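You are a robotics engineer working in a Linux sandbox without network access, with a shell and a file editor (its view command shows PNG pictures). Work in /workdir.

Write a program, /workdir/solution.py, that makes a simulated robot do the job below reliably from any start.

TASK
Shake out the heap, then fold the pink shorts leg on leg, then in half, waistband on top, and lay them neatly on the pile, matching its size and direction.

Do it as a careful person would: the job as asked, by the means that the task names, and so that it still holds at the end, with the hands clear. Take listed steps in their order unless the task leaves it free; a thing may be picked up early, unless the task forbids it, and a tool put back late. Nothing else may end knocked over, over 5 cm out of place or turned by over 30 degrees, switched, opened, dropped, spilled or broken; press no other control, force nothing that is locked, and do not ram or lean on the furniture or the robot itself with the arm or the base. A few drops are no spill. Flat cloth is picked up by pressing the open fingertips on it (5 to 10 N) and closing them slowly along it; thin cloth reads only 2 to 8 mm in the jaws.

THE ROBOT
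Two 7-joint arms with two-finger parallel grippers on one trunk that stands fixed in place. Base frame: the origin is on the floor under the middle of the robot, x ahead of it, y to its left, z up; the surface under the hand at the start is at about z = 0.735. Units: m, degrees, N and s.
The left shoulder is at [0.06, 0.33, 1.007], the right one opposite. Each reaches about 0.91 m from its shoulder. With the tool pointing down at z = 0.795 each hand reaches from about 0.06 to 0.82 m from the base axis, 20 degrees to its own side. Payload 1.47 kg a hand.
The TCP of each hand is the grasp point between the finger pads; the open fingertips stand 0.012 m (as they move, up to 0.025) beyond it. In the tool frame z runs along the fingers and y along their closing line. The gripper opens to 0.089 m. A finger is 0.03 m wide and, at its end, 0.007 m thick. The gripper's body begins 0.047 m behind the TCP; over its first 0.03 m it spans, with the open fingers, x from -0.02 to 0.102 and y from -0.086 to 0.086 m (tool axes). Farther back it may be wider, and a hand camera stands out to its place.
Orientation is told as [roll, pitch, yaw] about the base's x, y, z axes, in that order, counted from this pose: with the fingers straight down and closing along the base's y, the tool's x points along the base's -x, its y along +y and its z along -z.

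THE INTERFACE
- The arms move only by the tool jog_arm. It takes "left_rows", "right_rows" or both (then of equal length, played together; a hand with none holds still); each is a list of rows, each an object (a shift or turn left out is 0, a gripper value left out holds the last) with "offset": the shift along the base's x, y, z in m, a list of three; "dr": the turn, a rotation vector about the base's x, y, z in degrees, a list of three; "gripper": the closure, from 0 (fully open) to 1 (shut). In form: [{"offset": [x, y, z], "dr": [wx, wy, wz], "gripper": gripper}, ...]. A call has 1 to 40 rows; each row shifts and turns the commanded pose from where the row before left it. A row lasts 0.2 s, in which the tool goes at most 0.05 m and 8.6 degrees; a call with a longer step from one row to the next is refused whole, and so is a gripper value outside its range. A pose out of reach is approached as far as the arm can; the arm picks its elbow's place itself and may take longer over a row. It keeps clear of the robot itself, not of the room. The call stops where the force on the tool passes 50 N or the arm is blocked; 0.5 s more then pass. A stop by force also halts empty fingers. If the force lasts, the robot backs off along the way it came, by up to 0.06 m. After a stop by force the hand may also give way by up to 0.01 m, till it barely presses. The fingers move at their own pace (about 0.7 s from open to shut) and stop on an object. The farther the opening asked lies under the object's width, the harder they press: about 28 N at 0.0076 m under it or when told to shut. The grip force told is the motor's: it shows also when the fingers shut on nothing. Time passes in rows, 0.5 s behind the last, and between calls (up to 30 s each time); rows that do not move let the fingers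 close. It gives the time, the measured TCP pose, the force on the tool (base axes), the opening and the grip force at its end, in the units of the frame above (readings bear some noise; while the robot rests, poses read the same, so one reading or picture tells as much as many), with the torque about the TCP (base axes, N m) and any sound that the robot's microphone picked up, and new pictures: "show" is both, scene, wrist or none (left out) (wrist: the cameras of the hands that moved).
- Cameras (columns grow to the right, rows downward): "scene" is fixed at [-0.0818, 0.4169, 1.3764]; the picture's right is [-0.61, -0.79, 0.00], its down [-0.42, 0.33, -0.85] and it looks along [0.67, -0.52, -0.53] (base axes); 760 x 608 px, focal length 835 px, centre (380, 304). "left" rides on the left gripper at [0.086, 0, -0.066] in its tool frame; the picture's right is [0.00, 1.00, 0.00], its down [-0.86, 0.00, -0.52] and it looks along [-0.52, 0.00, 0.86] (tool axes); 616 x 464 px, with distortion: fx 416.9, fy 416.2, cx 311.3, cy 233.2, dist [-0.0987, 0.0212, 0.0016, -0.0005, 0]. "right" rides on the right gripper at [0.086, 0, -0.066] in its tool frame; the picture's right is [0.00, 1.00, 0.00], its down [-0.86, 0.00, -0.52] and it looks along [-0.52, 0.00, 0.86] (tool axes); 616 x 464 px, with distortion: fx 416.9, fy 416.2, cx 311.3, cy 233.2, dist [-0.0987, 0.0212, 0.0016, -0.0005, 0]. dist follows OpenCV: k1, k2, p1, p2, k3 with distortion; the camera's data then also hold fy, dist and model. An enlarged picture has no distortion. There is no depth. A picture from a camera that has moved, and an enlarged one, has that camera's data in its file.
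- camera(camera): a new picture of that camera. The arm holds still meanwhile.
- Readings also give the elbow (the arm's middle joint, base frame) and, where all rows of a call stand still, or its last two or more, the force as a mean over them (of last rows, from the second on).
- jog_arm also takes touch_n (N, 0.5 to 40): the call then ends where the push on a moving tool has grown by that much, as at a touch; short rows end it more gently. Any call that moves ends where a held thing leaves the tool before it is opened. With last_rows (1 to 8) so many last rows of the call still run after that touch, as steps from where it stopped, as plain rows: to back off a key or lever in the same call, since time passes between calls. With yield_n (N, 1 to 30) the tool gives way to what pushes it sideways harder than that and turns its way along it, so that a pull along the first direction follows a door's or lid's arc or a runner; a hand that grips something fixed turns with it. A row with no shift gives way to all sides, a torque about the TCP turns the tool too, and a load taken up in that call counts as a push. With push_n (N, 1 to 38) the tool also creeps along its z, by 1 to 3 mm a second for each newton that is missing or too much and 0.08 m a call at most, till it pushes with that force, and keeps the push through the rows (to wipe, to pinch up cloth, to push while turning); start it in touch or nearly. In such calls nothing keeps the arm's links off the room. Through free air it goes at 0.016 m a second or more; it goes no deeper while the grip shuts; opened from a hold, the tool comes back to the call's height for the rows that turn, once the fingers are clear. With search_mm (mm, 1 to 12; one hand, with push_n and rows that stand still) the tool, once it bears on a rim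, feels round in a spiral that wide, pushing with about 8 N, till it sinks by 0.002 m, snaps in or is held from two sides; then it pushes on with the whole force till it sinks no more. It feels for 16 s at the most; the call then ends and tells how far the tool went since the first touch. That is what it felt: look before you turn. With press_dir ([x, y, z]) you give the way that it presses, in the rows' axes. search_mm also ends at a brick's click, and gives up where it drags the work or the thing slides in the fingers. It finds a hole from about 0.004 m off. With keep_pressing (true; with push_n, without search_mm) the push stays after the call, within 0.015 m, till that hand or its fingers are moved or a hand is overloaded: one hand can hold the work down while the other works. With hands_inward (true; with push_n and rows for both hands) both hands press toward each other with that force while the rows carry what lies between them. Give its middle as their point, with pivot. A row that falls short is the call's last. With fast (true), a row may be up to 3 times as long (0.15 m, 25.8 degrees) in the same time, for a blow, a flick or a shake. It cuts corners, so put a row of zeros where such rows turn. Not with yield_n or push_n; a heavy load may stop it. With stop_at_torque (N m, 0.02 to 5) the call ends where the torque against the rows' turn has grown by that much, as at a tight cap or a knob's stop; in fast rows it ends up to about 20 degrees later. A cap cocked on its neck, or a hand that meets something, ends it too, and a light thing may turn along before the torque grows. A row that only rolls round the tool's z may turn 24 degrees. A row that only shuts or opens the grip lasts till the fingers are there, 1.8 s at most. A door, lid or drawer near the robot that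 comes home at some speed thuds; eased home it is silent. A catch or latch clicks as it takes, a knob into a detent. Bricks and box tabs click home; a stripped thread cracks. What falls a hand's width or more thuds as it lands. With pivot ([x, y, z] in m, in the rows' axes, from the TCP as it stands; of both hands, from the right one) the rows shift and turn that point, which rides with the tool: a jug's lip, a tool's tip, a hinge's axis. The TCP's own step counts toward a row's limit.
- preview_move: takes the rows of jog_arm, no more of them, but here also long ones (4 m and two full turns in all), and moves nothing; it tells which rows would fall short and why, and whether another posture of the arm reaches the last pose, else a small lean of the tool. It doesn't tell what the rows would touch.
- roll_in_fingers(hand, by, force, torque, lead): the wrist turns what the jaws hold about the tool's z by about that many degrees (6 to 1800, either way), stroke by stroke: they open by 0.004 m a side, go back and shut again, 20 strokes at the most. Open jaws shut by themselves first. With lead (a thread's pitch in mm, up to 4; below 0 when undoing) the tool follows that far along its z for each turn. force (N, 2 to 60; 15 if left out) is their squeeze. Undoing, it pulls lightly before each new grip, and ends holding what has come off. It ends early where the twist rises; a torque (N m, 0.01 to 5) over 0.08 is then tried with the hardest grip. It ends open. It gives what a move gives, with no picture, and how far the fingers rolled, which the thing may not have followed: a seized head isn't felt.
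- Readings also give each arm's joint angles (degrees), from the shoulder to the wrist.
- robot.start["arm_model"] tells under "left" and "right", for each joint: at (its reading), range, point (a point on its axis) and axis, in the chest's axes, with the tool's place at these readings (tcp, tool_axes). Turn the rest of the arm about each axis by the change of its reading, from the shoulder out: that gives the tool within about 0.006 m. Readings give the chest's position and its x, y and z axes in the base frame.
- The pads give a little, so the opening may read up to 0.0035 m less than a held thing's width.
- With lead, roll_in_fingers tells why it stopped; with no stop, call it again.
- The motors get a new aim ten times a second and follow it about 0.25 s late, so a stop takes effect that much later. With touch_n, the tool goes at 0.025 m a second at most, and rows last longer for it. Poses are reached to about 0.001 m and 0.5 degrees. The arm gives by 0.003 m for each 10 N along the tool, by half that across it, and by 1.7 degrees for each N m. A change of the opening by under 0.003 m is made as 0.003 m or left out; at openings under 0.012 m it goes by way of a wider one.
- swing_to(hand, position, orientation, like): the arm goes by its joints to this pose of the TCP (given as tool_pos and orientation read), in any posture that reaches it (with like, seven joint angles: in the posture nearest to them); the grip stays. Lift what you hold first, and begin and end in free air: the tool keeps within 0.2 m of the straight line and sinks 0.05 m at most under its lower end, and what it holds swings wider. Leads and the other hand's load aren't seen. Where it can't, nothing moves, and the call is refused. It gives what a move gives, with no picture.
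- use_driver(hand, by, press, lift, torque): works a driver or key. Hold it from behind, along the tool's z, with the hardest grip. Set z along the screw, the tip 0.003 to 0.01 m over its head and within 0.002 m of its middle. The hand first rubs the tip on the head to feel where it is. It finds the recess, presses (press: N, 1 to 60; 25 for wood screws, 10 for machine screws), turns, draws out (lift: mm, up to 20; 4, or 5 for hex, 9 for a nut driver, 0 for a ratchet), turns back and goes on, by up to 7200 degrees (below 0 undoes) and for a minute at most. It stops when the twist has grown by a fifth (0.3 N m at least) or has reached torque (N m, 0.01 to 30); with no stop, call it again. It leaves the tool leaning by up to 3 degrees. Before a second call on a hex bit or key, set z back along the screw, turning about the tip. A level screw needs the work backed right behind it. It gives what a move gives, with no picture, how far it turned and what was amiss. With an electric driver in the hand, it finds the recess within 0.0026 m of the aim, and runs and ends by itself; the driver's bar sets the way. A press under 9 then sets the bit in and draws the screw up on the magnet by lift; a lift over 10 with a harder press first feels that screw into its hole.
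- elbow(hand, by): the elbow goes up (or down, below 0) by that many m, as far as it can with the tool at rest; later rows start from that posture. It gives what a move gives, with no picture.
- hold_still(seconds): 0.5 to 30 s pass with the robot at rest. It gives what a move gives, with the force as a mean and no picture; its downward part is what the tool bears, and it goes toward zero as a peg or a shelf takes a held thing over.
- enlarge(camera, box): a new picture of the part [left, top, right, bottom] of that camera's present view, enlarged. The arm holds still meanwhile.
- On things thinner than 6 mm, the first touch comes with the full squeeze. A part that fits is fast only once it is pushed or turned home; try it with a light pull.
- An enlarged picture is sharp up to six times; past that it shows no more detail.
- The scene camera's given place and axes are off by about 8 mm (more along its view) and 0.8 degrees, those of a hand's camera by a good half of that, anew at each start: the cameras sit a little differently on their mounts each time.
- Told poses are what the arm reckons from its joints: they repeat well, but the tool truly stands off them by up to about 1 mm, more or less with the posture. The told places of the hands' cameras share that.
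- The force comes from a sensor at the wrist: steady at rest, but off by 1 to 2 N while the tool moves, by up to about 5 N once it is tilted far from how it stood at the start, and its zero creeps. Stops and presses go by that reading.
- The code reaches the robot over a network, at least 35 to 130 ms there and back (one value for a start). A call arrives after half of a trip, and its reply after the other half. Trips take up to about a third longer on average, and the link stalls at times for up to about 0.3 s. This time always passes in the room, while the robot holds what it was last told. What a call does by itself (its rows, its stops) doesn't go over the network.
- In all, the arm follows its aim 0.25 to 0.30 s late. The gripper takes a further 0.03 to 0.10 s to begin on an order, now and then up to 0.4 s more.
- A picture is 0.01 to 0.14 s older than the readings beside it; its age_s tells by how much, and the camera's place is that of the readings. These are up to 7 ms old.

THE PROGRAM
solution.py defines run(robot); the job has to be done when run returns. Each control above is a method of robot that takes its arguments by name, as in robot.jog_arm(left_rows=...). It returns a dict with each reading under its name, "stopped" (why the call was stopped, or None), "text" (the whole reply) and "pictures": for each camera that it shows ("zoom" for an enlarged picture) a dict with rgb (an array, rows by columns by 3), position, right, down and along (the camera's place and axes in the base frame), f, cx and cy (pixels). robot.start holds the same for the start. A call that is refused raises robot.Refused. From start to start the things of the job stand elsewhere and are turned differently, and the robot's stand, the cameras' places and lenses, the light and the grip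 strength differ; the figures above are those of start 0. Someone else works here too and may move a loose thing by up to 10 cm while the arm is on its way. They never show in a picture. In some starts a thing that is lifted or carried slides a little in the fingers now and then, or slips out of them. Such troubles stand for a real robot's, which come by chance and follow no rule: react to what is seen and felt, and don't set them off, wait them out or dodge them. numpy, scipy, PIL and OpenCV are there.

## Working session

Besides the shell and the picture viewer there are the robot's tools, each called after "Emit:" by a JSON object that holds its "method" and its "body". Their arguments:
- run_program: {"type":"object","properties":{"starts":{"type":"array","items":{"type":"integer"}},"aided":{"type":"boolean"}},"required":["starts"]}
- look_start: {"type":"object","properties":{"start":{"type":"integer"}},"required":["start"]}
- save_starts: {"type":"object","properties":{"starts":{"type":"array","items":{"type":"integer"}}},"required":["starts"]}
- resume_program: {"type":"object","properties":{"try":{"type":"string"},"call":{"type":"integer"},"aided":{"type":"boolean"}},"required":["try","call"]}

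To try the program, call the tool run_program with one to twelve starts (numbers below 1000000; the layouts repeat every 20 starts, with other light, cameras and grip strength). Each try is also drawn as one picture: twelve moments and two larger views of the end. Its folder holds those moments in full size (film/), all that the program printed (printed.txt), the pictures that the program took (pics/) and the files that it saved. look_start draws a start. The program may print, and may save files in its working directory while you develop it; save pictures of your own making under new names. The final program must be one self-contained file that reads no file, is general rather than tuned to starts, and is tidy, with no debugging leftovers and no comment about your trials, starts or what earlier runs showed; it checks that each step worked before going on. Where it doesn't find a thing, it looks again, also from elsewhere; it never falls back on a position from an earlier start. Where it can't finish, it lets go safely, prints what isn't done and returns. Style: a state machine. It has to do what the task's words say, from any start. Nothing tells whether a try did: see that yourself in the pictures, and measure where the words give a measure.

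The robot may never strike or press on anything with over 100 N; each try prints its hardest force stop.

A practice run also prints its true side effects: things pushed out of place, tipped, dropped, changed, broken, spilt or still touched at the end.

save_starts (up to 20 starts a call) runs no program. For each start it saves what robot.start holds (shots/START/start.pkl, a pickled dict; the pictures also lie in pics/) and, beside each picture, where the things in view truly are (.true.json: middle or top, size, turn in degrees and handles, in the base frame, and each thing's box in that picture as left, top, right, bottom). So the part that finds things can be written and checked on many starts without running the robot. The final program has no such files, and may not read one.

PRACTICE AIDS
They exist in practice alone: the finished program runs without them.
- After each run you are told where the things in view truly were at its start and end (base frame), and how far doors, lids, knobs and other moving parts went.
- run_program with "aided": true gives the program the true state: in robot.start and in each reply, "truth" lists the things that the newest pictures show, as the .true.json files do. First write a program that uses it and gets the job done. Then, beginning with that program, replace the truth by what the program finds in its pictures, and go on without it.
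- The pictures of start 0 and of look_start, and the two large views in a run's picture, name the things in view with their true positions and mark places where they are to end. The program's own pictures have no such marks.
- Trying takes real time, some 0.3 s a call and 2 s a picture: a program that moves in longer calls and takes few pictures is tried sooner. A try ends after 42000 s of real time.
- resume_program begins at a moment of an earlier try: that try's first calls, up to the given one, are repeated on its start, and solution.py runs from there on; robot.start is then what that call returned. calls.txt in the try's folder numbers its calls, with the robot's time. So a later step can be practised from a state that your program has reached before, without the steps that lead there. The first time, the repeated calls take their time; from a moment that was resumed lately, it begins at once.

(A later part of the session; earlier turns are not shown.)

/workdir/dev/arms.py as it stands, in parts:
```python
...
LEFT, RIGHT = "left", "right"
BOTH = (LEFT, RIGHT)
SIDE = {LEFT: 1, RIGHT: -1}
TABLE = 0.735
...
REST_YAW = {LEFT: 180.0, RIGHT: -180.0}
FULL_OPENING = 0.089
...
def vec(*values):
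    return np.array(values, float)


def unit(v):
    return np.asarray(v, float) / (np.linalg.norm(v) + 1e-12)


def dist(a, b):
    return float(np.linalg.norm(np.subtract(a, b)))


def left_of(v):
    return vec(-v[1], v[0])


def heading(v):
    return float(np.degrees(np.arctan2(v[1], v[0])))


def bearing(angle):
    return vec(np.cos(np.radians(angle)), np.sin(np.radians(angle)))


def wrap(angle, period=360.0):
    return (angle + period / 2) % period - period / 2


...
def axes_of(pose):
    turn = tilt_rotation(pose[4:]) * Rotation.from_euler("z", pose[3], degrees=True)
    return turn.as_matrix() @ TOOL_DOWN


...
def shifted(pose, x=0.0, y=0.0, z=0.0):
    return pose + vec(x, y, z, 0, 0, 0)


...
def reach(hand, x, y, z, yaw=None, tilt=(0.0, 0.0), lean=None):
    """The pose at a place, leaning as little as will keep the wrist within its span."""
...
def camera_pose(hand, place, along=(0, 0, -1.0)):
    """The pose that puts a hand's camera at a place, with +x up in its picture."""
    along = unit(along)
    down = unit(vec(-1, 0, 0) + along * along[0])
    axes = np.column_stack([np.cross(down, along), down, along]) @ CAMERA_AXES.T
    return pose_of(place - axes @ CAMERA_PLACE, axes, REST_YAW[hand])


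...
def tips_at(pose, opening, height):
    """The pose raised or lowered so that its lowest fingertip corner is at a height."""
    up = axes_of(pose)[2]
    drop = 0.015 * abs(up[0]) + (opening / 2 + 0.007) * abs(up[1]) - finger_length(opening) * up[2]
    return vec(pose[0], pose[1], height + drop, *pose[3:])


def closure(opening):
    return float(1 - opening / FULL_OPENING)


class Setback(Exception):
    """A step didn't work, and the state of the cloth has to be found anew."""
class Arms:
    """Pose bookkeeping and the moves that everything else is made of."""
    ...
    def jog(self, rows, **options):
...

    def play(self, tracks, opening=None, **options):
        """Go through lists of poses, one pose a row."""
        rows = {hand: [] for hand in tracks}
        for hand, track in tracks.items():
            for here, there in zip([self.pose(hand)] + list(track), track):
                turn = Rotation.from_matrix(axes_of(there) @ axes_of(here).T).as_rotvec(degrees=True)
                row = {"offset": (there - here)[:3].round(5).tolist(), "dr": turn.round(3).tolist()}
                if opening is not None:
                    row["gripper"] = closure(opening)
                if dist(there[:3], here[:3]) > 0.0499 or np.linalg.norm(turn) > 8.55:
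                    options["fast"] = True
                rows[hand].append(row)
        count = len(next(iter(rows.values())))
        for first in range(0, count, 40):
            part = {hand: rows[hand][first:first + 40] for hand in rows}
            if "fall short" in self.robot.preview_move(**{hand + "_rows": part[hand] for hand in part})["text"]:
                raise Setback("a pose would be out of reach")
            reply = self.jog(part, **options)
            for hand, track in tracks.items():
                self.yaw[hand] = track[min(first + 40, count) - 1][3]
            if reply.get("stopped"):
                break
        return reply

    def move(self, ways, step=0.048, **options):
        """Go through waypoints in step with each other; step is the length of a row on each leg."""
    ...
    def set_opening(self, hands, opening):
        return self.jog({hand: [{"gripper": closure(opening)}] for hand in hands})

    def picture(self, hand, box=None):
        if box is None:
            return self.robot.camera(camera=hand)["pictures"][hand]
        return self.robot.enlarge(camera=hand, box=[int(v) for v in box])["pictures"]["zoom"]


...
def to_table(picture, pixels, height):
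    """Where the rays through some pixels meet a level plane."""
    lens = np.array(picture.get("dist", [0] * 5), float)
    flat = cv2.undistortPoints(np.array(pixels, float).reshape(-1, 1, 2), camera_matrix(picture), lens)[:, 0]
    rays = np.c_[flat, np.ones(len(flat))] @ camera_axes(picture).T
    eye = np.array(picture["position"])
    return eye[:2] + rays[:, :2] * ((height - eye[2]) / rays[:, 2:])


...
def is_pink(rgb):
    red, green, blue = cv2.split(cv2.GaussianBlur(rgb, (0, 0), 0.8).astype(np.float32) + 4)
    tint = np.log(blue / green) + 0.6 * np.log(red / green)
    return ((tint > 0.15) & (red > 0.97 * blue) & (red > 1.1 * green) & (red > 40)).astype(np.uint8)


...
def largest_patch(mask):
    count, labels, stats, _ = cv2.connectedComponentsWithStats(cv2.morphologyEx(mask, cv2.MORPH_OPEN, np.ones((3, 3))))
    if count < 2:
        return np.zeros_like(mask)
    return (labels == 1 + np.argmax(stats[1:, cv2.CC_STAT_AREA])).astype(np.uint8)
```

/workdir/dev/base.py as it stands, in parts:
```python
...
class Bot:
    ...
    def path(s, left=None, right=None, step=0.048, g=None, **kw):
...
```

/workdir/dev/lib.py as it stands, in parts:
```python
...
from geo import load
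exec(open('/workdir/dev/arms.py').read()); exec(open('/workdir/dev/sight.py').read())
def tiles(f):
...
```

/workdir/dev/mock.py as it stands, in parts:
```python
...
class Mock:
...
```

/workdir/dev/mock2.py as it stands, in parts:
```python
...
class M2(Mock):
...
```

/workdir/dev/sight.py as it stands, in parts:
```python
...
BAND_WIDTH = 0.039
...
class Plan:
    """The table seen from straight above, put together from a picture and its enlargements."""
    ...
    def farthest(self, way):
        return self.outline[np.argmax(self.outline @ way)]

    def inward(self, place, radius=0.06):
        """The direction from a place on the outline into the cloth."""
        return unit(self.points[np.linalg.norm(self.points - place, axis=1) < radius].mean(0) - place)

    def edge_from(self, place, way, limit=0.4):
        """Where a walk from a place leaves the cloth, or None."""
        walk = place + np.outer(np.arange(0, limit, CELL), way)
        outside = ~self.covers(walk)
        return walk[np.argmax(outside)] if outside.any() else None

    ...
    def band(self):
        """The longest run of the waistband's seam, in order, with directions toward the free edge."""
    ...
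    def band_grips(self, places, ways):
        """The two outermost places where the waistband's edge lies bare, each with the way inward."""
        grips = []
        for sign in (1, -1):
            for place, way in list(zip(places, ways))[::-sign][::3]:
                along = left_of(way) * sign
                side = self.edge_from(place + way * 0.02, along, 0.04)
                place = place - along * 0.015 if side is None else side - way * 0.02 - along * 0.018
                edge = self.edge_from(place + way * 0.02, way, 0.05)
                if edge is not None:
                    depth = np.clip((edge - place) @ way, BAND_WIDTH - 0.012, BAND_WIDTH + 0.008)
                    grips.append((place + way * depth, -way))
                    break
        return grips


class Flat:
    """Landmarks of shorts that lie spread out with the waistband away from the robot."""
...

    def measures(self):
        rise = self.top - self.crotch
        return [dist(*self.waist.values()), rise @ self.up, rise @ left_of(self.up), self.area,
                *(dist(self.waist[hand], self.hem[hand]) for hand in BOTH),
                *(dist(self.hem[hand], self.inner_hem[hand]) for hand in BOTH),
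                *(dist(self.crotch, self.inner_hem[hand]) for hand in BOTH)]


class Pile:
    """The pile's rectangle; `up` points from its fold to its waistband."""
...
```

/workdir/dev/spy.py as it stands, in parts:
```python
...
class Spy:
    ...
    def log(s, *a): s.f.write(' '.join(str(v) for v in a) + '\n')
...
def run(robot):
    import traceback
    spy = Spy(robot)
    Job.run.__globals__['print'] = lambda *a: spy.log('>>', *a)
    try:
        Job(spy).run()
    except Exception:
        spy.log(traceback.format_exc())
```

```bash
cd /workdir && cat >> dev/sight.py <<'E'

    def holds(self, place, margin):
        offset = place - self.middle
        return bool(np.all(abs(vec(offset @ self.up, offset @ left_of(self.up))) < self.size / 2 + margin))


class Strip:
    """Shorts folded leg on leg: `corner` is where the middle fold meets the waistband's edge."""

    def __init__(self, plan, up):
        self.up = up
        for _ in range(2):
            frame = np.column_stack([self.up, left_of(self.up)])
            along, across = (plan.outline @ frame).T
            depth = np.percentile(along, 94) - along
            fold = (depth > 0.03) & (depth < 0.25) & (across > across.max() - 0.07)
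            if fold.sum() < 100:
                raise Setback("the middle fold doesn't show")
            self.corner = frame @ vec(np.percentile(along, 94), np.median(across[fold]))
            self.up = unit(frame @ vec(1, np.polyfit(along[fold], across[fold], 1)[0]))
        self.length, self.width = np.max((self.corner - plan.outline) @ frame, axis=0)
        self.area = plan.area

    def place(self, depth, offset):
        return self.corner - self.up * depth - left_of(self.up) * offset
E
python3 - <<'E'
s=open('/workdir/dev/sight.py').read()
s=s.replace('''    def edge_from''','''    def sharpest_tip(self, away_from):
        """The most pointed corner of the outline, preferably not near some places."""
        tips = cv2.convexHull(self.outline.astype(np.float32))[:, 0].astype(float)
        cost = [np.sum(np.linalg.norm(self.points - tip, axis=1) < 0.08)
                + 400 * np.any(np.linalg.norm(away_from - tip, axis=1) < 0.09) for tip in tips]
        return tips[np.argmin(cost)]

    def edge_from''')
s=s.replace('''                side = self.edge_from(place + way * 0.02, along, 0.04)
                place = place - along * 0.015 if side is None else side - way * 0.02 - along * 0.018
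                edge = self.edge_from(place + way * 0.02, way, 0.05)
                if edge is not None:
                    depth = np.clip((edge - place) @ way, BAND_WIDTH - 0.012, BAND_WIDTH + 0.008)
                    grips.append((place + way * depth, -way))
                    break
''','''                side = self.edge_from(place + way * 0.02, along, 0.065)
                place = place - along * 0.015 if side is None else side - way * 0.02 - along * 0.018
                edge = self.edge_from(place + way * 0.02, way, 0.05)
                if edge is not None:
                    depth = np.clip((edge - place) @ way, BAND_WIDTH - 0.012, BAND_WIDTH + 0.008)
                    grips.append((place + way * depth, -way))
                    break
                if side is not None:
                    grips.append((side, -along))
                    break
''')
s=s.replace('''    def measures(self):''','''    def is_spread(self):
        low = vec(0.33, 0.265, -0.03, 0.213, 0.44, 0.44, 0.21, 0.21, 0.165, 0.165)
        high = vec(0.39, 0.315, 0.03, 0.25, 0.51, 0.51, 0.28, 0.28, 0.21, 0.21)
        return bool(np.all((low < self.measures()) & (self.measures() < high)))

    def measures(self):''')
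open('/workdir/dev/sight.py','w').write(s)
E
cat > dev/job.py <<'E'


CLOTH = TABLE + 0.007
PILE_TOP = TABLE + 0.032
PARK = {LEFT: vec(0.42, 0.52, 1.05, 180, 0, 0), RIGHT: vec(0.42, -0.14, 1.05, -180, 0, 0)}
TABLE_VIEW = camera_pose(LEFT, [0.355, 0.33, 1.485])
TAIL_VIEW = camera_pose(RIGHT, [0.36, 0.06, 1.25], [0, 0.15, -1])
PILE_VIEW = camera_pose(RIGHT, [0.41, -0.11, 1.39])
HALF_SPAN = 0.312
FOLD_DEPTH = 0.274
TIME_LIMIT = 270
TRIAL = {}


class Job:
    """The state machine. Each state is a method that returns the next one."""

    def __init__(self, robot):
        self.arms = Arms(robot)
        self.pile = self.plan = self.flat = self.strip = self.tip = self.grips = None
        self.rounds = self.waist_tries = 0

    def run(self):
        state = self.unwind
        while state and self.arms.readings["t"] < TIME_LIMIT:
            print(state.__name__)
            try:
                state = state()
            except (Setback, self.arms.robot.Refused) as trouble:
                print(f"{state.__name__}: {trouble}")
                self.let_go()
                state = self.look if self.pile else self.find_pile

    # Seeing

    def survey(self, hand, pose, height=CLOTH, detail=0.0007):
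        """A plan of the pink cloth from one hand's camera, and the wide picture."""
        ways = {hand: [pose]}
        ways.update({other: [PARK[other]] for other in BOTH if other != hand and not self.arms.holds(other)})
        pictures = [self.arms.move(ways, 0.12, opening=FULL_OPENING, empty_only=True, show="wrist")["pictures"][hand]]
        pink = largest_patch(is_pink(pictures[0]["rgb"]))
        if detail and pink.any():
            size = vec(*pink.shape[::-1])
            tile = size * detail * pictures[0]["f"] / (pictures[0]["position"][2] - height)
            box = cv2.boundingRect(pink)
            first, last = vec(*box[:2]) - 12, vec(*box[:2]) + box[2:] + 12 - tile
            counts = 1 + np.ceil(np.maximum(last - first, 0) / (tile - 16)).astype(int)
            for column in np.linspace(first[0], last[0], counts[0]):
                for row in np.linspace(first[1], last[1], counts[1]):
                    corner = np.clip([column, row], 0, size - tile)
                    pictures.append(self.arms.picture(hand, [*corner, *(corner + tile)]))
        return Plan(pictures, height), pictures[0]

    def pile_edge(self):
        return self.pile.outline[:, 1].max()

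    # Handling

    def pinch_pose(self, hand, grip, opening, gap, swivel):
        """The pose for a pinch at an edge, turned by up to `swivel` where that spares a lean."""
        edge, inward, near = grip
        options = []
        for turn in np.linspace(-swivel, swivel, 7):
            way = bearing(heading(inward) + turn)
            middle = edge + way * (opening / 2 - gap)
            yaw = near + wrap(heading(way) - 90 - near, 180)
            pose = reach(hand, *(middle + way * 0.012), TABLE + 0.03, yaw, lean=left_of(way))
            lean = np.linalg.norm(pose[4:])
            pose[:2] = middle - axes_of(pose)[:2, 2] * 0.025 + unit(pose[4:]) * min(lean / 8, 1) * 0.012
            options.append((lean + 0.3 * abs(turn), pose, way))
        return min(options, key=lambda option: option[0])[1:]

    def pinch(self, grips, opening=0.045, gap=0.008, swivel=0, anchored=True):
        """Pinch the cloth. A grip is (place on its edge, way inward, yaw to stay near).

        One pad starts `gap` outside the edge. Anchored, it sweeps the cloth against the other pad."""
        arms = self.arms
        for opening, gap in ((opening, gap), (opening + 0.015, gap - 0.018), (opening + 0.028, gap + 0.004)):
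            ways, rows = {}, {}
            on_pile = any(self.pile.holds(grip[0] + grip[1] * 0.02, 0.035) for grip in grips.values())
            for hand, grip in grips.items():
                pose, way = self.pinch_pose(hand, grip, opening, gap, swivel)
                low = tips_at(pose, opening, (PILE_TOP if on_pile else TABLE) + 0.011)
                above, here = reach(hand, *low[:2], 0.86, low[3], low[4:]), arms.pose(hand)
                clear = reach(hand, min(low[0], 0.46), (here[1] + low[1]) / 2, 1.04, (here[3] + low[3]) / 2)
                ways[hand] = [clear if here[2] > 1.1 else vec(*here[:2], max(here[2], 0.8), *here[3:]), above, low]
                sweep = [*(way * (opening / 2 - 0.003) / 6 * anchored), 0.0]
                rows[hand] = [{}] * (14 if on_pile else 5)
                rows[hand] += [{"gripper": closure(opening * k / 6), "offset": sweep} for k in range(5, -1, -1)] + [{}]
            arms.move(ways, [0.12, 0.1, 0.04], opening=opening)
            arms.jog(rows, push_n=7, press_dir=[0, 0, -1], show="wrist")
            grips = {hand: grip for hand, grip in grips.items() if not arms.holds(hand)}
            if not grips:
                return
            print("empty", list(grips))
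        raise Setback("the fingers caught no cloth")

    def check_hold(self, hands=BOTH):
        if not all(self.arms.holds(hand) for hand in hands):
            raise Setback("the cloth slipped out of the fingers")

    def release(self, outward, height=TABLE + 0.011, stroke=0.04):
        """Open, and leave by skimming outward, which lays over what stood up in the jaws."""
        arms, ways = self.arms, {}
        arms.set_opening(outward, 0.04)
        for hand, way in outward.items():
            here = arms.pose(hand)
            end = tips_at(reach(hand, *(here[:2] + way * stroke), *here[2:4], here[4:]), 0.04, height)
            ways[hand] = [end, reach(hand, *end[:2], height + 0.13, end[3], end[4:])]
        arms.move(ways, [0.015, 0.045], show="wrist")

    def carry(self, way, step, **options):
        """Move both hands through pairs of poses."""
        self.arms.move({hand: [pair[hand] for pair in way] for hand in BOTH}, step, **options)
        self.check_hold()

    def turn_over(self, ends, heights, lead=None):
        """Carry corners in low arcs to places just above the cloth."""
        tracks = {}
        for hand, (place, turn) in ends.items():
            here = self.arms.pose(hand)
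            end = tips_at(reach(hand, *place, TABLE + 0.035, here[3] + turn, lean=vec(1, 0)), 0.004, TABLE + 0.013)
            tracks[hand] = []
            for phase in np.linspace(0, 1, 16)[1:-1]:
                share = ((1 - np.cos(np.pi * phase)) / 2) ** (0.65 if hand == lead else 1)
                pose = shifted(here + (end - here) * share, z=heights[hand] * np.sin(np.pi * phase))
                tracks[hand].append(reach(hand, *pose[:4], pose[4:]))
            tracks[hand] += [shifted(end, z=0.006), end]
        self.arms.play(tracks, show="wrist")
        self.check_hold(ends)

    def shake_and_trail(self):
        """Hang the shorts from the left hand, shake them and lay them out in a line toward the left."""
        arms, y = self.arms, max(self.pile_edge() + 0.06, 0.03)
        here = arms.pose(LEFT)
        arms.move({LEFT: [reach(LEFT, *here[:2], here[2] + 0.06, here[3], here[4:]), reach(LEFT, 0.4, 0.25, 1.15),
                          reach(LEFT, 0.37, y + 0.1, 1.48)]}, [0.04, 0.1, 0.1])
        self.check_hold([LEFT])
        top = reach(LEFT, 0.37, y, 1.485)
        arms.play({LEFT: [shifted(top, z=z) for z in (-0.02, -0.13, -0.01, -0.13, -0.01, -0.13, 0, 0)]})
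        way = [reach(LEFT, 0.37, y + s, 1.485 - s * 0.96) for s in (0.15, 0.35, 0.7)]
        arms.move({LEFT: way + [reach(LEFT, 0.37, y + 0.77, TABLE + 0.05)]}, [0.06, 0.075, 0.075, 0.045])
        self.check_hold([LEFT])

    def shake_and_lay(self, middle, stretch):
        """Lift the shorts with both hands, pull them taut, shake them and lay them away from the robot.

        `middle` gives the y of the middle between the hands for a distance between them."""
        arms = self.arms
        start = {hand: arms.pose(hand) for hand in BOTH}
        span = start[LEFT][:2] - start[RIGHT][:2]
        width = np.linalg.norm(span) - 0.015
        yaw = {hand: side * np.clip(side * (start[hand][3] + wrap(90 - heading(span))), 60, 280)
               for hand, side in SIDE.items()}

        def pair(x, z, tilt=0.0):
            return {hand: reach(hand, x, middle(width) + side * width / 2, z, yaw[hand], (tilt, 0))
                    for hand, side in SIDE.items()}

        high, stretch = pair(0.34, 1.27), min(0.74 - width, stretch)
        high[LEFT][4:] = reach(LEFT, *shifted(high[LEFT], y=stretch)[:3])[4:]
        lifted = {hand: reach(hand, *pose[:2], pose[2] + 0.06, pose[3], pose[4:]) for hand, pose in start.items()}
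        self.carry([lifted, pair(0.42, 1.03), high], [0.04, 0.09, 0.09])
        arms.move({LEFT: [shifted(arms.pose(LEFT), y=stretch)]}, 0.005, touch_n=2.5)
        width = arms.pose(LEFT)[1] - arms.pose(RIGHT)[1] - 0.003
        print("width", round(width, 3))
        self.carry([pair(0.32, 1.29), pair(0.39, 1.24)] * 3 + [pair(0.32, 1.29)], [0.06] + [0.12] * 6, show="scene")
        z = 1.25 if width < 0.55 else 1.22
        down = {hand: tips_at(pose, 0.004, TABLE + 0.012) for hand, pose in pair(0.68, TABLE + 0.04, 15).items()}
        self.carry([pair(0.18, z), pair(0.30, z - 0.10), pair(0.48, z - 0.27, 8), pair(0.65, TABLE + 0.08, 15), down],
                   [0.06, 0.045, 0.048, 0.048, 0.03])

    def let_go(self):
        """Put down whatever is held, on the free table, and draw both hands back."""
        arms = self.arms
        holding = [hand for hand in BOTH if arms.holds(hand) and arms.pose(hand)[2] > TABLE + 0.12]
        for hands in ([hand for hand in BOTH if hand not in holding], holding):
            try:
                if hands is holding and hands:
                    poses = {hand: arms.pose(hand) for hand in hands}
                    shift = vec(0.45, 0.24) - np.mean([pose[:2] for pose in poses.values()], axis=0)
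                    arms.move({hand: [reach(hand, *(pose[:2] + shift), z, pose[3]) for z in (1.05, TABLE + 0.11)]
                               for hand, pose in poses.items()})
            except (Setback, arms.robot.Refused) as trouble:
                print(f"let_go: {trouble}")
            for hand in hands:
                try:
                    arms.set_opening([hand], 0.06)
                    here = arms.pose(hand)
                    arms.move({hand: [reach(hand, *here[:2], max(here[2], TABLE + 0.15), here[3], here[4:]), PARK[hand]]},
                              [0.04, 0.1])
                except (Setback, arms.robot.Refused) as trouble:
                    print(f"let_go: {trouble}")

    # States

    def unwind(self):
        self.arms.move({hand: [vec(0.42, PARK[hand][1], 1.05, 90 * side, 0, 0)] for hand, side in SIDE.items()}, 0.1)
        return self.find_pile

    def find_pile(self):
        reply = self.arms.move({LEFT: [PARK[LEFT]], RIGHT: [PILE_VIEW]}, 0.1, opening=FULL_OPENING, show="wrist")
        self.pile = Pile(Plan([reply["pictures"][RIGHT]], PILE_TOP, is_blue))
        print("pile", self.pile.middle.round(3), round(heading(self.pile.up), 1), self.pile.size.round(3))
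        return self.look

    def look(self):
        """See how the shorts lie, and choose the next step by it."""
        self.plan, _ = self.survey(LEFT, TABLE_VIEW, detail=0.0007 if self.rounds else 0)
        if not self.rounds:
            return self.shake_heap
        self.flat = flat = Flat(self.plan)
        seam, ways = self.plan.band()
        print("flat", np.round(flat.measures(), 3).tolist(), "band", len(seam))
        if (flat.is_spread() and abs(heading(flat.up)) < 12 and 0.66 < flat.top[0] < 0.77
                and self.pile_edge() + 0.30 < flat.crotch[1] < 0.37):
            return self.spread_legs
        self.grips = self.plan.band_grips(seam, ways)
        if len(self.grips) == 2 and dist(self.grips[0][0], self.grips[1][0]) > 0.2 and self.waist_tries < 3:
            return self.take_waist
        self.tip = self.plan.sharpest_tip(seam)
        return self.shake_heap if self.rounds % 3 == 0 else self.take_tip

    def shake_heap(self):
        """Shake the shorts out by any edge."""
        edge = self.plan.farthest(bearing(20 if self.plan.points[:, 0].max() < 0.7 else 100))
        self.pinch({LEFT: (edge, self.plan.inward(edge), 180)}, 0.06, 0.0, swivel=45, anchored=False)
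        self.shake_and_trail()
        self.release({LEFT: vec(0, 1)}, TABLE + 0.025, 0.03)
        self.plan, _ = self.survey(LEFT, TABLE_VIEW, detail=0)
        self.tip = self.plan.farthest(vec(0, -1))
        return self.take_tip

    def take_tip(self):
        """Hang the shorts by a corner, so that the opposite one trails last."""
        self.rounds += 1
        self.waist_tries = 0
        self.pinch({LEFT: (self.tip, self.plan.inward(self.tip), 180)}, 0.042, swivel=45)
        self.shake_and_trail()
        return self.open_out

    def open_out(self):
        """Take the trailing corner too and lay the shorts out wide, which bares the waistband."""
        plan, _ = self.survey(RIGHT, TAIL_VIEW, detail=0)
        tip = plan.farthest(vec(0, -1))
        print("length", round(dist(tip, self.arms.pose(LEFT)[:2]), 3))
        self.pinch({RIGHT: (tip, plan.inward(tip), -180)}, 0.042, swivel=45)
        self.shake_and_lay(lambda width: max(0.05, self.pile_edge() + (0.07 if width > 0.55 else 0.13)) + width / 2, 0.2)
        self.release({LEFT: bearing(70), RIGHT: bearing(-50)})
        return self.look

    def take_waist(self):
        """Shake the shorts out by both ends of the waistband and lay them flat."""
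        self.waist_tries += 1
        right, left = sorted(self.grips, key=lambda grip: heading(grip[0] + vec(0.3, 0)))
        turn = wrap(90 - heading(left[0] - right[0]))
        near = -160 if dist(left[0], right[0]) > 0.265 else -200
        self.pinch({LEFT: (*left, 160 - turn / 2), RIGHT: (*right, near - turn / 2)}, 0.042, swivel=45)
        self.shake_and_lay(lambda width: max(0.27, self.pile_edge() + 0.345), 0.15)
        self.release({hand: vec(1, 0) for hand in BOTH}, stroke=0.05)
        return self.look

    def spread_legs(self):
        """Draw the hems apart till the legs lie smooth and equally wide of the middle."""
        flat, arms = self.flat, self.arms
        up = unit(flat.up + unit(flat.top - flat.crotch))
        grips, self.hem_grips = {}, {}
        for hand, side in SIDE.items():
            seam = unit(flat.waist[hand] - flat.hem[hand])
            edge = self.plan.nearest(flat.hem[hand] + seam * 0.02 + left_of(seam) * side * 0.02)
            grips[hand] = (edge, -left_of(seam) * side, REST_YAW[hand])
            aside = HALF_SPAN - 0.006 - abs((flat.waist[hand] - flat.top) @ left_of(up))
            self.hem_grips[hand] = (flat.waist[hand] + left_of(up) * side * aside
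                                    - up * np.sqrt(dist(edge, flat.waist[hand]) ** 2 - aside ** 2))
        self.pinch(grips, swivel=15)
        here = {hand: arms.pose(hand) for hand in BOTH}
        ends = {hand: tips_at(reach(hand, *self.hem_grips[hand], *here[hand][2:4], here[hand][4:]), 0.004, TABLE + 0.011)
                for hand in BOTH}
        self.carry([{hand: shifted((here[hand] + ends[hand]) / 2, z=0.012) for hand in BOTH}, ends], 0.012, show="wrist")
        self.release({RIGHT: -left_of(up)}, stroke=0.02)
        self.up = up
        return self.fold_legs

    def fold_legs(self):
        """Lay the left leg on the right one.

        The right hand can't reach the left hem, so the left hand first brings it between the legs."""
        flat, arms, up = self.flat, self.arms, self.up
        left = left_of(up)
        hem_end = self.hem_grips[RIGHT] + left * 0.004
        if TRIAL.get("one"):
            arms.move({RIGHT: [vec(0.42, -0.25, 1.05, -180, 0, 0)]}, 0.1)
            self.turn_over({LEFT: (hem_end, 20)}, {LEFT: TRIAL["one"]})
            self.release({LEFT: -left}, TABLE + 0.013)
            return self.check_strip
        arms.move({RIGHT: [vec(0.36, -0.05, 0.9, -180, 0, 0)]}, 0.1)
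        between = (self.hem_grips[LEFT] + self.hem_grips[RIGHT]) / 2 + up * TRIAL.get("ahead", 0.06) - left * 0.005
        self.turn_over({LEFT: (between, 30)}, {LEFT: 0.09})
        self.release({LEFT: -left}, stroke=0.025)
        self.survey(LEFT, TABLE_VIEW, detail=0.001) if TRIAL.get("peek") else arms.move({LEFT: [reach(LEFT, 0.5, 0.47, 0.88)]}, 0.1)
        inward = bearing(heading(left) + 25)
        self.pinch({LEFT: (flat.waist[LEFT] - up * 0.02 + left * 0.002, -left, 180), RIGHT: (between, inward, -180)}, 0.042)
        self.turn_over({LEFT: (flat.waist[RIGHT] - up * 0.02 + left * 0.006, 0), RIGHT: (hem_end, -10)},
                       {LEFT: TRIAL.get("high", 0.11), RIGHT: TRIAL.get("high", 0.11)}, lead=RIGHT)
        self.release({hand: -left for hand in BOTH}, TABLE + 0.014)
        return self.check_strip

    def check_strip(self):
        """See that leg lies on leg, and look at the pile again."""
        self.arms.move({LEFT: [reach(LEFT, 0.5, 0.35, 0.98)], RIGHT: [PARK[RIGHT]]}, 0.1)
        self.plan, picture = self.survey(RIGHT, PILE_VIEW, CLOTH + 0.003)
        self.pile = Pile(Plan([picture], PILE_TOP, is_blue))
        self.strip = strip = Strip(self.plan, self.up)
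        print("strip", strip.corner.round(3), round(heading(strip.up), 1), np.round([strip.length, strip.width, strip.area], 3))
        return self.fold_in_half

    def fold_in_half(self):
        """Lift the shorts where they are to fold, and lay them on the pile with the waistband on top."""
        strip, pile, arms = self.strip, self.pile, self.arms
        opening = TRIAL.get("opening", 0.06)
        seam = self.plan.edge_from(strip.place(FOLD_DEPTH, 0.1), -left_of(strip.up))
        if seam is None:
            raise Setback("the side seam doesn't show")
        offset = {LEFT: 0.04, RIGHT: dist(seam, strip.place(FOLD_DEPTH, 0)) - TRIAL.get("inset", 0.025)}
        yaw = {LEFT: 268, RIGHT: -90}
        self.pinch({hand: (strip.place(FOLD_DEPTH - opening / 2, offset[hand]), -strip.up, yaw[hand]) for hand in BOTH},
                   opening, 0.0, anchored=False)

        def pair(place, z, up, tilt=0.0):
            return {hand: reach(hand, *(place - left_of(up) * offset[hand]), z, min(yaw[hand] + heading(up), 272), up * tilt)
                    for hand in BOTH}

        start, up = strip.place(FOLD_DEPTH, 0), pile.up
        end = pile.middle + left_of(up) * strip.width / 2 - up * (FOLD_DEPTH / 2 - 0.02)
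        self.carry([pair(start, 0.9, strip.up), pair(start, 1.08, strip.up, 10)], 0.04, show="both")
        self.carry([pair((start + end + up * 0.28) / 2, 1.09, up, 25), pair(end + up * 0.28, 1.07, up, 42)], 0.04, show="both")
        down = {hand: tips_at(pose, 0.008, PILE_TOP + 0.018) for hand, pose in pair(end, PILE_TOP + 0.04, up).items()}
        self.carry([pair(end + up * 0.2, 1.005, up, 35), pair(end + up * 0.03, 0.84, up, 5), down], [0.03, 0.035, 0.012], show="both")
        self.release({hand: -up for hand in BOTH}, PILE_TOP + 0.02, 0.035)
        return self.check_result

    def check_result(self):
        self.arms.move({LEFT: [reach(LEFT, 0.42, 0.2, 1.0, 230)], RIGHT: [reach(RIGHT, 0.42, -0.25, 1.0, -130)]}, 0.1)
        plan, _ = self.survey(RIGHT, PILE_VIEW, PILE_TOP + 0.01, 0.0006)
        spots = (plan.outline - self.pile.middle) @ np.column_stack([self.pile.up, left_of(self.pile.up)])
        print("result", spots.min(0).round(3), spots.max(0).round(3), round(plan.area, 4))
        self.arms.move({RIGHT: [camera_pose(RIGHT, [0.36, 0.1, 0.92], [0.2, -0.9, -0.45])]}, 0.1, show="wrist") if TRIAL.get("side") else None
E
python3 - <<'E'
s=open('/workdir/dev/sight.py').read()
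s=s.replace('''    def inward(self''','''    def nearest(self, place):
        return self.outline[np.argmin(np.linalg.norm(self.outline - place, axis=1))]

    def inward(self''')
open('/workdir/dev/sight.py','w').write(s)
a=open('/workdir/dev/arms.py').read()
a=a.replace('''def play(self, tracks, opening=None, **options):''','''def play(self, tracks, opening=None, empty_only=False, **options):''')
a=a.replace('''                if opening is not None:
''','''                if opening is not None and not (empty_only and self.holds(hand)):
''')
open('/workdir/dev/arms.py','w').write(a)
s=open('/workdir/dev/spy.py').read()
s=s.replace("    try:\n        Job(spy).run()","    TRIAL.update(TRIALS.get(spy.number, {})); spy.log('>> trial', TRIAL)\n    try:\n        Job(spy).run()")
open('/workdir/dev/spy.py','w').write(s)
E
cat > dev/trials.py <<'E'


TRIALS = {6: dict(one=0.06, opening=0.06), 8: dict(one=0.11, opening=0.075), 9: dict(one=0.17, opening=0.045),
          13: dict(peek=1, opening=0.06), 16: dict(peek=1, ahead=0.08, opening=0.075), 17: dict(peek=1, ahead=0.045, opening=0.045),
          18: dict(high=0.08, opening=0.06, inset=0.012), 19: dict(high=0.14, opening=0.075, inset=0.012), 20: dict(opening=0.045, inset=0.012),
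          21: dict(high=0.08, opening=0.06, inset=0.04), 22: dict(high=0.14, opening=0.075, inset=0.04), 23: dict(opening=0.06)}
E
cat > build.sh <<'E'
#!/bin/sh
cd /workdir && cat dev/arms.py dev/sight.py dev/job.py dev/trials.py dev/spy.py > solution.py
E
chmod +x build.sh; ./build.sh
cat > dev/mock3.py <<'E'
"""Offline stand-in for job.py: kinematics, clearances, cloth drawn as a polygon by state."""
import sys; sys.path.insert(0,'/workdir/dev')
from mock2 import *
A=np.array
def flat(y,x=0.71): 
    h=A([[0,.182],[-.04,.182],[-.12,.225],[-.28,.26],[-.47,.29],[-.47,.04],[-.3,.012],[-.285,0]]); return np.r_[h,h[::-1]*[1,-1]]+[x,y]
def strip(y,x=0.71): return A([[0,0],[0,-.182],[-.04,-.182],[-.12,-.225],[-.28,-.27],[-.46,-.312],[-.47,-.06],[-.29,0]])+[x,y]
PILE=A([[.133,.151],[.133,-.035],[.085,-.04],[.065,-.06],[.065,-.151],[-.133,-.125],[-.133,.151]])
class M3(M2):
    def pict(s,c):
        p=Mock.pict(s,c)
        if c!='scene':
            im=np.full((464,616,3),(190,170,140),np.uint8)
            for poly,z,col in ((s.pile,0.767,(130,160,200)),(s.poly,s.z,(190,130,160))):
                P=np.concatenate([np.linspace(a,b,8) for a,b in zip(poly,np.roll(poly,-1,0))])
                cv2.fillPoly(im,[(s.g['to_pixels'](p,P,z)*16).astype(np.int32)],col,cv2.LINE_AA,4)
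            p['rgb']=im
        return p
def make(st):
    os.makedirs(f'/tmp/mock_start{st}',exist_ok=True); os.chdir(f'/tmp/mock_start{st}'); os.system('rm -rf log.txt my')
    g={}; exec(compile(open('/workdir/solution.py').read(),'solution.py','exec'),g); m=M3(int(st)%20); m.g=g; m.z=0.742
    t=max([t for t in m.start['truth'] if 'folded' in t['name']] or [dict(centre=[.47,-.27,.76],yaw=-90)],key=lambda t:t['centre'][2]); a=np.radians(t['yaw']+90)
    m.pile=PILE@A([[np.cos(a),np.sin(a)],[-np.sin(a),np.cos(a)]])+t['centre'][:2]
    return g,m
if __name__=='__main__':
  for st in sys.argv[1:]:
    g,m=make(st); g['TRIAL'].update(g['TRIALS'].get(int(st),{})); j=g['Job'](g['Spy'](m)); print('=====',st)
    def S(f,poly=None):
        if poly is not None: m.poly=A(poly)
        n=getattr(j,f)(); print('--',f,m.n,round(m.d['t'],1),'->',n and n.__name__)
    S('unwind'); S('find_pile',[[.4,0],[.65,0],[.62,.2],[.4,.2]]); S('look'); S('shake_heap',[[.37,.1],[.5,.4],[.37,.75],[.3,.4]]); S('take_tip'); S('open_out')
    S('look',[[.67,.05],[.67,.7],[.33,.55],[.33,.2]]); j.grips=[(A([.33,.53]),A([1.,0])),(A([.33,.22]),A([1.,0]))]; S('take_waist')
    y=max(.27,j.pile_edge()+.345)
    if int(st)%2: S('look',flat(y)); j.grips=[(A([.71,y+.16]),A([-1.,0])),(A([.71,y-.16]),A([-1.,0]))]; S('take_waist')
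    S('look',flat(y)); S('spread_legs'); S('fold_legs'); S('check_strip',strip(y)); S('fold_in_half'); m.z=0.777; S('check_result',m.pile)
E
ls shots | tr '\n' ' '; python3 dev/mock3.py 6 21 2>&1 | cut -c1-260
```

```text
0 1 10 11 12 13 14 15 16 17 18 19 2 3 4 5 6 7 8 9 ===== 6
-- unwind 1 1.5 -> find_pile
pile [ 0.41  -0.232] 4.9 [0.268 0.303]
-- find_pile 2 3.0 -> look
-- look 3 4.3 -> shake_heap
-- shake_heap 11 22.3 -> take_tip
-- take_tip 16 36.2 -> open_out
length 0.699
width 0.737
-- open_out 25 57.1 -> look
flat [0.648, 0.339, 0.001, 0.171, 0.369, 0.368, 0.352, 0.0, 0.176, 0.176] band 0
-- look 30 59.0 -> take_tip
width 0.442
-- take_waist 38 82.6 -> look
flat [0.363, 0.292, -0.001, 0.221, 0.48, 0.481, 0.25, 0.25, 0.182, 0.181] band 0
-- look 43 84.3 -> spread_legs
45 spread_legs arms 0.353 q4 166 139 [0.26 0.53 0.77] [0.26 0.02 0.77]
-- spread_legs 48 93.6 -> fold_legs
-- fold_legs 52 101.0 -> check_strip
strip [0.709 0.274] 0.0 [0.468 0.311 0.112]
-- check_strip 56 103.6 -> fold_in_half
57 move arms 0.17 q4 139 114 [0.43 0.23 0.77] [0.43 0.03 0.77]
58 fold_in_half arms 0.17 q4 139 114 [0.43 0.23 0.77] [0.43 0.03 0.77]
59 move arms 0.181 q4 121 97 [0.43 0.23 1.08] [0.43 0.03 1.08]
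60 {'right elbow': (9, array([ 0.07, -0.55,  1.21]))}
61 {'right elbow': (14, array([ 0.01, -0.56,  1.19]))}
62 {'right elbow': (0, array([ 0.01, -0.56,  1.19]))}
63 {'right elbow': (5, array([-0.02, -0.57,  1.17]))}
-- fold_in_half 63 119.9 -> check_result
64 {'right elbow': (3, array([ 0.05, -0.47,  1.27]))}
65 {'right elbow': (2, array([ 0.02, -0.41,  1.29]))}
result [-0.134 -0.152] [0.134 0.152] 0.0711
-- check_result 67 122.3 -> None
===== 21
-- unwind 1 1.5 -> find_pile
pile [ 0.455 -0.206] 13.0 [0.268 0.303]
-- find_pile 2 3.0 -> look
-- look 3 4.3 -> shake_heap
-- shake_heap 11 22.3 -> take_tip
-- take_tip 16 36.2 -> open_out
length 0.7
width 0.737
-- open_out 25 57.1 -> look
flat [0.648, 0.34, -0.001, 0.171, 0.369, 0.37, 0.0, 0.352, 0.176, 0.176] band 0
-- look 30 59.0 -> take_tip
width 0.442
-- take_waist 38 82.6 -> look
flat [0.363, 0.292, -0.002, 0.221, 0.481, 0.483, 0.25, 0.25, 0.181, 0.181] band 0
-- look 43 84.3 -> spread_legs
44 {'right reach': (12, np.float64(0.054), array([0.7 , 0.15, 0.77]), array([28., 84., 22., 18., -0., 73., 90.]))}
45 {'right reach': (11, np.float64(0.04), array([0.68, 0.14, 0.77]), array([28., 84., 22., 18., -0., 74., 90.]))}
46 {'right reach': (9, np.float64(0.073), array([0.34, 0.16, 1.27]), array([ 62.,  50.,  10.,  -3., -12., 123., 120.]))}
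width 0.465
48 {'right reach': (7, np.float64(0.04), array([0.32, 0.08, 1.29]), array([ 60.,  42.,  10.,  -3., -12., 134., 118.]))}
49 {'right reach': (19, np.float64(0.511), array([0.68, 0.08, 0.77]), array([ 41., 118.,   8.,  -3., -17., 115.,  88.]))}
50 {'right reach': (0, np.float64(0.484), array([0.68, 0.08, 0.77]), array([ 41., 117.,   8.,  -3., -17., 112.,  89.]))}
51 {'right reach': (6, np.float64(0.573), array([0.73, 0.08, 0.88]), array([ 40., 117.,   9.,  -3., -17., 111.,  85.]))}
-- take_waist 51 108.5 -> look
52 {'right reach': (5, np.float64(0.508), array([ 0.42, -0.14,  1.05]), array([ 34.,  99.,   2.,  -3., -27., 175.,   8.]))}
flat [0.364, 0.293, 0.001, 0.222, 0.481, 0.48, 0.25, 0.25, 0.181, 0.181] band 0
-- look 56 110.2 -> spread_legs
57 {'right reach': (10, np.float64(0.529), array([0.26, 0.04, 0.77]), array([ 72., 118.,   7.,  -3., -22., 162.,  33.]))}
58 {'right reach': (11, np.float64(0.526), array([0.25, 0.06, 0.77]), array([ 78., 118.,  10.,  -3., -29., 159.,  30.]))}
59 {'right reach': (5, np.float64(0.536), array([0.27, 0.01, 0.77]), array([ 78., 118.,  11.,  -3., -37., 161.,  20.]))}
60 {'right reach': (0, np.float64(0.537), array([0.27, 0.01, 0.77]), array([ 79., 118.,  12.,  -3., -38., 161.,  20.]))}
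61 {'right reach': (4, np.float64(0.577), array([ 0.27, -0.01,  0.88]), array([ 76., 118.,   9.,  -3., -48., 168.,  10.]))}
-- spread_legs 61 119.7 -> fold_legs
62 {'right reach': (1, np.float64(0.581), array([ 0.36, -0.05,  0.9 ]), array([ 62., 118.,  10.,  -3., -49., 166.,   8.]))}
63 turn_over arms 0.156 q4 163 -3 [0.33 0.31 0.77] [ 0.36 -0.05  0.9 ]
64 release arms 0.156 q4 163 -3 [0.33 0.31 0.77] [ 0.36 -0.05  0.9 ]
67 {'right reach': (7, np.float64(0.145), array([0.33, 0.32, 0.77]), array([ 75., 100.,  28.,  -3., -31.,  94.,  41.]))}
67 move arms 0.184 q4 76 -3 [0.69 0.49 0.77] [0.33 0.32 0.77]
68 {'right reach': (11, np.float64(0.008), array([0.32, 0.34, 0.77]), array([ 72.,  93.,  28.,  -3., -31.,  87.,  45.]))}
68 fold_legs arms 0.156 q4 78 -3 [0.69 0.47 0.77] [0.32 0.34 0.77]
69 {'right reach': (15, np.float64(0.569), array([0.27, 0.01, 0.77]), array([ 96., 118.,  21.,  -3., -56., 154.,   9.]))}
70 {'right reach': (0, np.float64(0.576), array([0.27, 0.01, 0.77]), array([ 98., 118.,  22.,  -3., -57., 153.,   8.]))}
71 {'right reach': (5, np.float64(0.638), array([ 0.27, -0.03,  0.88]), array([106., 118.,  21.,  -3., -76., 156.,  -3.]))}
-- fold_legs 71 138.7 -> check_strip
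72 {'right reach': (3, np.float64(0.672), array([ 0.42, -0.14,  1.05]), array([ 67., 118.,  21.,  -3., -85., 159., -29.]))}
73 {'right reach': (2, np.float64(0.84), array([ 0.37, -0.11,  1.29]), array([  72.,  118.,    4.,   -3., -102.,  147.,  -36.]))}
strip [0.709 0.315] -0.1 [0.468 0.311 0.112]
-- check_strip 75 141.1 -> fold_in_half
76 {'right reach': (10, np.float64(0.776), array([0.43, 0.09, 0.77]), array([113., 118.,  44.,  -3., -72., 137., -93.]))}
77 {'right reach': (11, np.float64(1.199), array([0.43, 0.09, 0.77]), array([ 175.,  118.,   63.,   -3.,  -99.,  137., -102.]))}
78 {'right reach': (8, np.float64(1.153), array([0.43, 0.09, 1.08]), array([ 175.,  118.,   76.,   -3.,  -86.,  118., -175.]))}
79 {'right reach': (10, np.float64(1.25), array([ 0.63, -0.24,  1.07]), array([ 175.,  118.,   64.,   -3.,  -89.,  125., -175.]))}
80 {'right reach': (14, np.float64(1.009), array([ 0.36, -0.3 ,  0.81]), array([ 175.,  118.,   53.,   -3.,  -81.,  120., -175.]))}
81 {'right reach': (0, np.float64(1.011), array([ 0.36, -0.3 ,  0.81]), array([ 175.,  118.,   51.,   -3.,  -81.,  120., -175.]))}
82 {'right reach': (5, np.float64(1.039), array([ 0.32, -0.31,  0.92]), array([ 175.,  118.,   39.,   -3.,  -82.,  115., -175.]))}
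-- fold_in_half 82 157.6 -> check_result
83 {'right reach': (3, np.float64(1.028), array([ 0.42, -0.25,  1.  ]), array([ 175.,  118.,   30.,   -3.,  -84.,  118., -175.]))}
84 {'right reach': (2, np.float64(1.078), array([ 0.37, -0.11,  1.29]), array([ 175.,  118.,   17.,   -3.,  -93.,  114., -175.]))}
result [-0.134 -0.152] [0.134 0.152] 0.0711
-- check_result 86 160.0 -> None
```

```bash
cd /workdir && grep -E '^#|^    r' runs/007_start7/log.txt | tail -42 | cut -c1-170; python3 - <<'E'
import re,glob,ast,numpy as np
R=[]
for f in glob.glob('runs/010*/log.txt'):
    tag=''
    for l in open(f):
        if l[0]=='#': tag=l.split()[1]
        m=re.match(r'    r (\[.*?\]) (\[.*?\]) w \S+ F \[.*?\] q (\[.*?\]) e (\[.*?\])',l)
        if m: R.append((ast.literal_eval(m[4]),tag,m[1],m[2],f[5:16]))
R.sort(key=lambda r:r[0][1]); seen=set()
for r in R:
    if (r[1],r[4]) not in seen and len(seen)<14: seen.add((r[1],r[4])); print(r)
E
```

```text
    r [0.42, -0.1201, 1.0498] [-180, 0, 0] w 0.0 F [0.0, -0.1, 0.4] q [-33, -22, 53, 115, 18, 79, 14] e [0.01, -0.25, 1.29]
#17 pic left real=553
#18 pic left real=554
#19 pinchA t=136.1 real=618 
    r [0.7088, 0.1906, 0.7959] [-180, 40, 1] w 0.0451 F [-0.5, -0.4, 1.8] q [40, 84, 22, 22, -60, 51, 66] e [0.27, -0.12, 0.99]
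#20 pinchC t=136.9 real=649 
    r [0.7088, 0.1906, 0.7959] [-180, 40, 1] w 0.0372 F [-0.4, -0.3, 1.9] q [40, 84, 22, 22, -61, 51, 66] e [0.27, -0.12, 0.99]
#21 pic left real=653
#22 pic right real=657
#23 over t=141.0 real=725 
    r [0.3209, 0.1317, 0.7692] [-180, 0, 0] w 0.0372 F [-0.1, -0.4, 0.4] q [24, 35, 38, 112, -32, 43, 82] e [0.23, -0.22, 1.22]
#24 grip t=143.2 real=737 
    r [0.3209, 0.1317, 0.7692] [-180, 0, 0] w 0.0403 F [0.0, -0.4, 0.4] q [24, 35, 38, 112, -32, 43, 82] e [0.23, -0.22, 1.22]
#25 rel t=144.5 real=764 
    r [0.3209, 0.0618, 0.7695] [-180, 0, 0] w 0.0403 F [-0.4, -0.6, 0.2] q [14, 26, 41, 126, -29, 36, 77] e [0.21, -0.25, 1.25]
#26 relup t=145.5 real=779 
    r [0.3216, 0.0616, 0.8589] [-180, 0, 0] w 0.0403 F [0.0, -0.2, 0.1] q [5, 14, 52, 125, -15, 47, 67] e [0.16, -0.28, 1.28]
#27  t=146.9 real=784 
    r [0.4198, -0.1197, 1.0501] [-180, 0, 0] w 0.0403 F [0.2, -0.5, -0.1] q [-13, -15, 38, 115, 9, 77, 21] e [0.03, -0.29, 1.3]
#28 legs t=148.4 real=789 
    r [0.4199, -0.1197, 1.0501] [-180, 0, 0] w 0.0403 F [0.2, -0.6, 0.0] q [-13, -15, 38, 115, 9, 77, 21] e [0.03, -0.29, 1.3]
#29 pic left real=791
#30 pic left real=792
#31 pinchA t=151.5 real=842 
    r [0.4674, 0.1302, 0.7726] [-90, 0, 0] w 0.0605 F [-0.1, -0.3, 0.6] q [17, 49, 40, 89, -37, 55, -20] e [0.29, -0.22, 1.16]
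#32 pinchC t=156.1 real=1013 
    r [0.4678, 0.1319, 0.7637] [-90, 0, 0] w 0.0065 F [-0.2, -0.3, 6.6] q [18, 51, 39, 88, -37, 54, -20] e [0.29, -0.22, 1.16]
#33 pic left real=1024
#34 pic right real=1032
#35 lift t=159.9 real=1175 
    r [0.4653, 0.1295, 1.096] [-90, 10, 0] w 0.0048 F [-0.1, -0.5, -0.4] q [21, 30, 47, 65, -30, 88, -26] e [0.21, -0.23, 1.24]
#36 carry t=163.8 real=1324 
    r [0.6801, -0.319, 1.0742] [-90, 45, 0] w 0.0048 F [-0.3, 0.0, 1.2] q [-19, 0, 20, 119, -3, 15, -85] e [0.12, -0.33, 1.3]
#37 lay t=167.1 real=1480 
    r [0.3952, -0.3179, 0.8035] [-90, 40, 0] w 0.0048 F [1.1, -0.7, 3.0] q [2, 6, 3, 180, 6, -48, -89] e [0.15, -0.32, 1.29]
#38 grip t=168.2 real=1538 
    r [0.395, -0.3182, 0.8033] [-90, 40, 0] w 0.036 F [-0.5, -0.6, 2.2] q [1, 6, 3, 180, 4, -47, -89] e [0.15, -0.32, 1.29]
#39 off t=171.0 real=1657 STOP stopped in row 2 (right hand): the force on the tool passed its limit at 50 N (the readings are from after the
    r [0.3864, -0.3166, 0.7901] [-91, 38, 1] w 0.0372 F [-2.4, 0.9, 5.2] q [37, 10, -35, 180, -5, -48, -79] e [0.16, -0.3, 1.29]
#40 end t=175.2 real=1782 
    r [0.4414, -0.2508, 1.1486] [-180, 31, 0] w 0.0888 F [-0.4, -0.5, 1.8] q [87, 50, -131, 105, -121, -85, 139] e [0.11, -0.13, 1.22]
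#41 pic right real=1783
([0.12, -0.45, 1.27], 'inspect', '[0.4201, -0.1405, 1.0504]', '[-180, 1, 0]', '010_start0/')
([0.11, -0.44, 1.28], 'let_go', '[0.4201, -0.141, 1.0497]', '[-180, 0, 0]', '010_start14')
([0.12, -0.44, 1.27], 'inspect.survey', '[0.4201, -0.1394, 1.0505]', '[-180, 0, 0]', '010_start0/')
([0.11, -0.43, 1.28], 'inspect.survey', '[0.4199, -0.1401, 1.05]', '[-180, 0, 0]', '010_start14')
([0.1, -0.42, 1.29], 'survey', '[0.4202, -0.1394, 1.05]', '[-180, 0, 0]', '010_start14')
([-0.09, -0.39, 1.26], 'begin', '[0.4201, -0.2505, 1.1485]', '[-180, 31, 0]', '010_start15')
([-0.09, -0.39, 1.26], 'begin', '[0.4208, -0.2504, 1.1488]', '[-180, 31, 0]', '010_start0/')
([0.05, -0.35, 1.3], 'let_go', '[0.42, -0.1388, 1.049]', '[-180, 0, 0]', '010_start2/')
([0.05, -0.35, 1.3], 'survey', '[0.4207, -0.1379, 1.0493]', '[-180, 0, 0]', '010_start2/')
([-0.1, -0.35, 1.25], 'begin', '[0.4201, -0.2504, 1.1488]', '[-180, 31, 0]', '010_start1/')
([0.04, -0.34, 1.3], 'pick.survey', '[0.42, -0.1398, 1.0502]', '[-180, 0, 0]', '010_start15')
([0.04, -0.34, 1.3], 'pick.pinch', '[0.42, -0.1399, 1.0503]', '[-180, 0, 0]', '010_start15')
([0.04, -0.34, 1.3], 'pick.hang_and_trail', '[0.4201, -0.14, 1.0502]', '[-180, 0, 0]', '010_start15')
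([0.04, -0.34, 1.3], 'release.set_opening', '[0.42, -0.14, 1.0502]', '[-180, 0, 0]', '010_start15')
```

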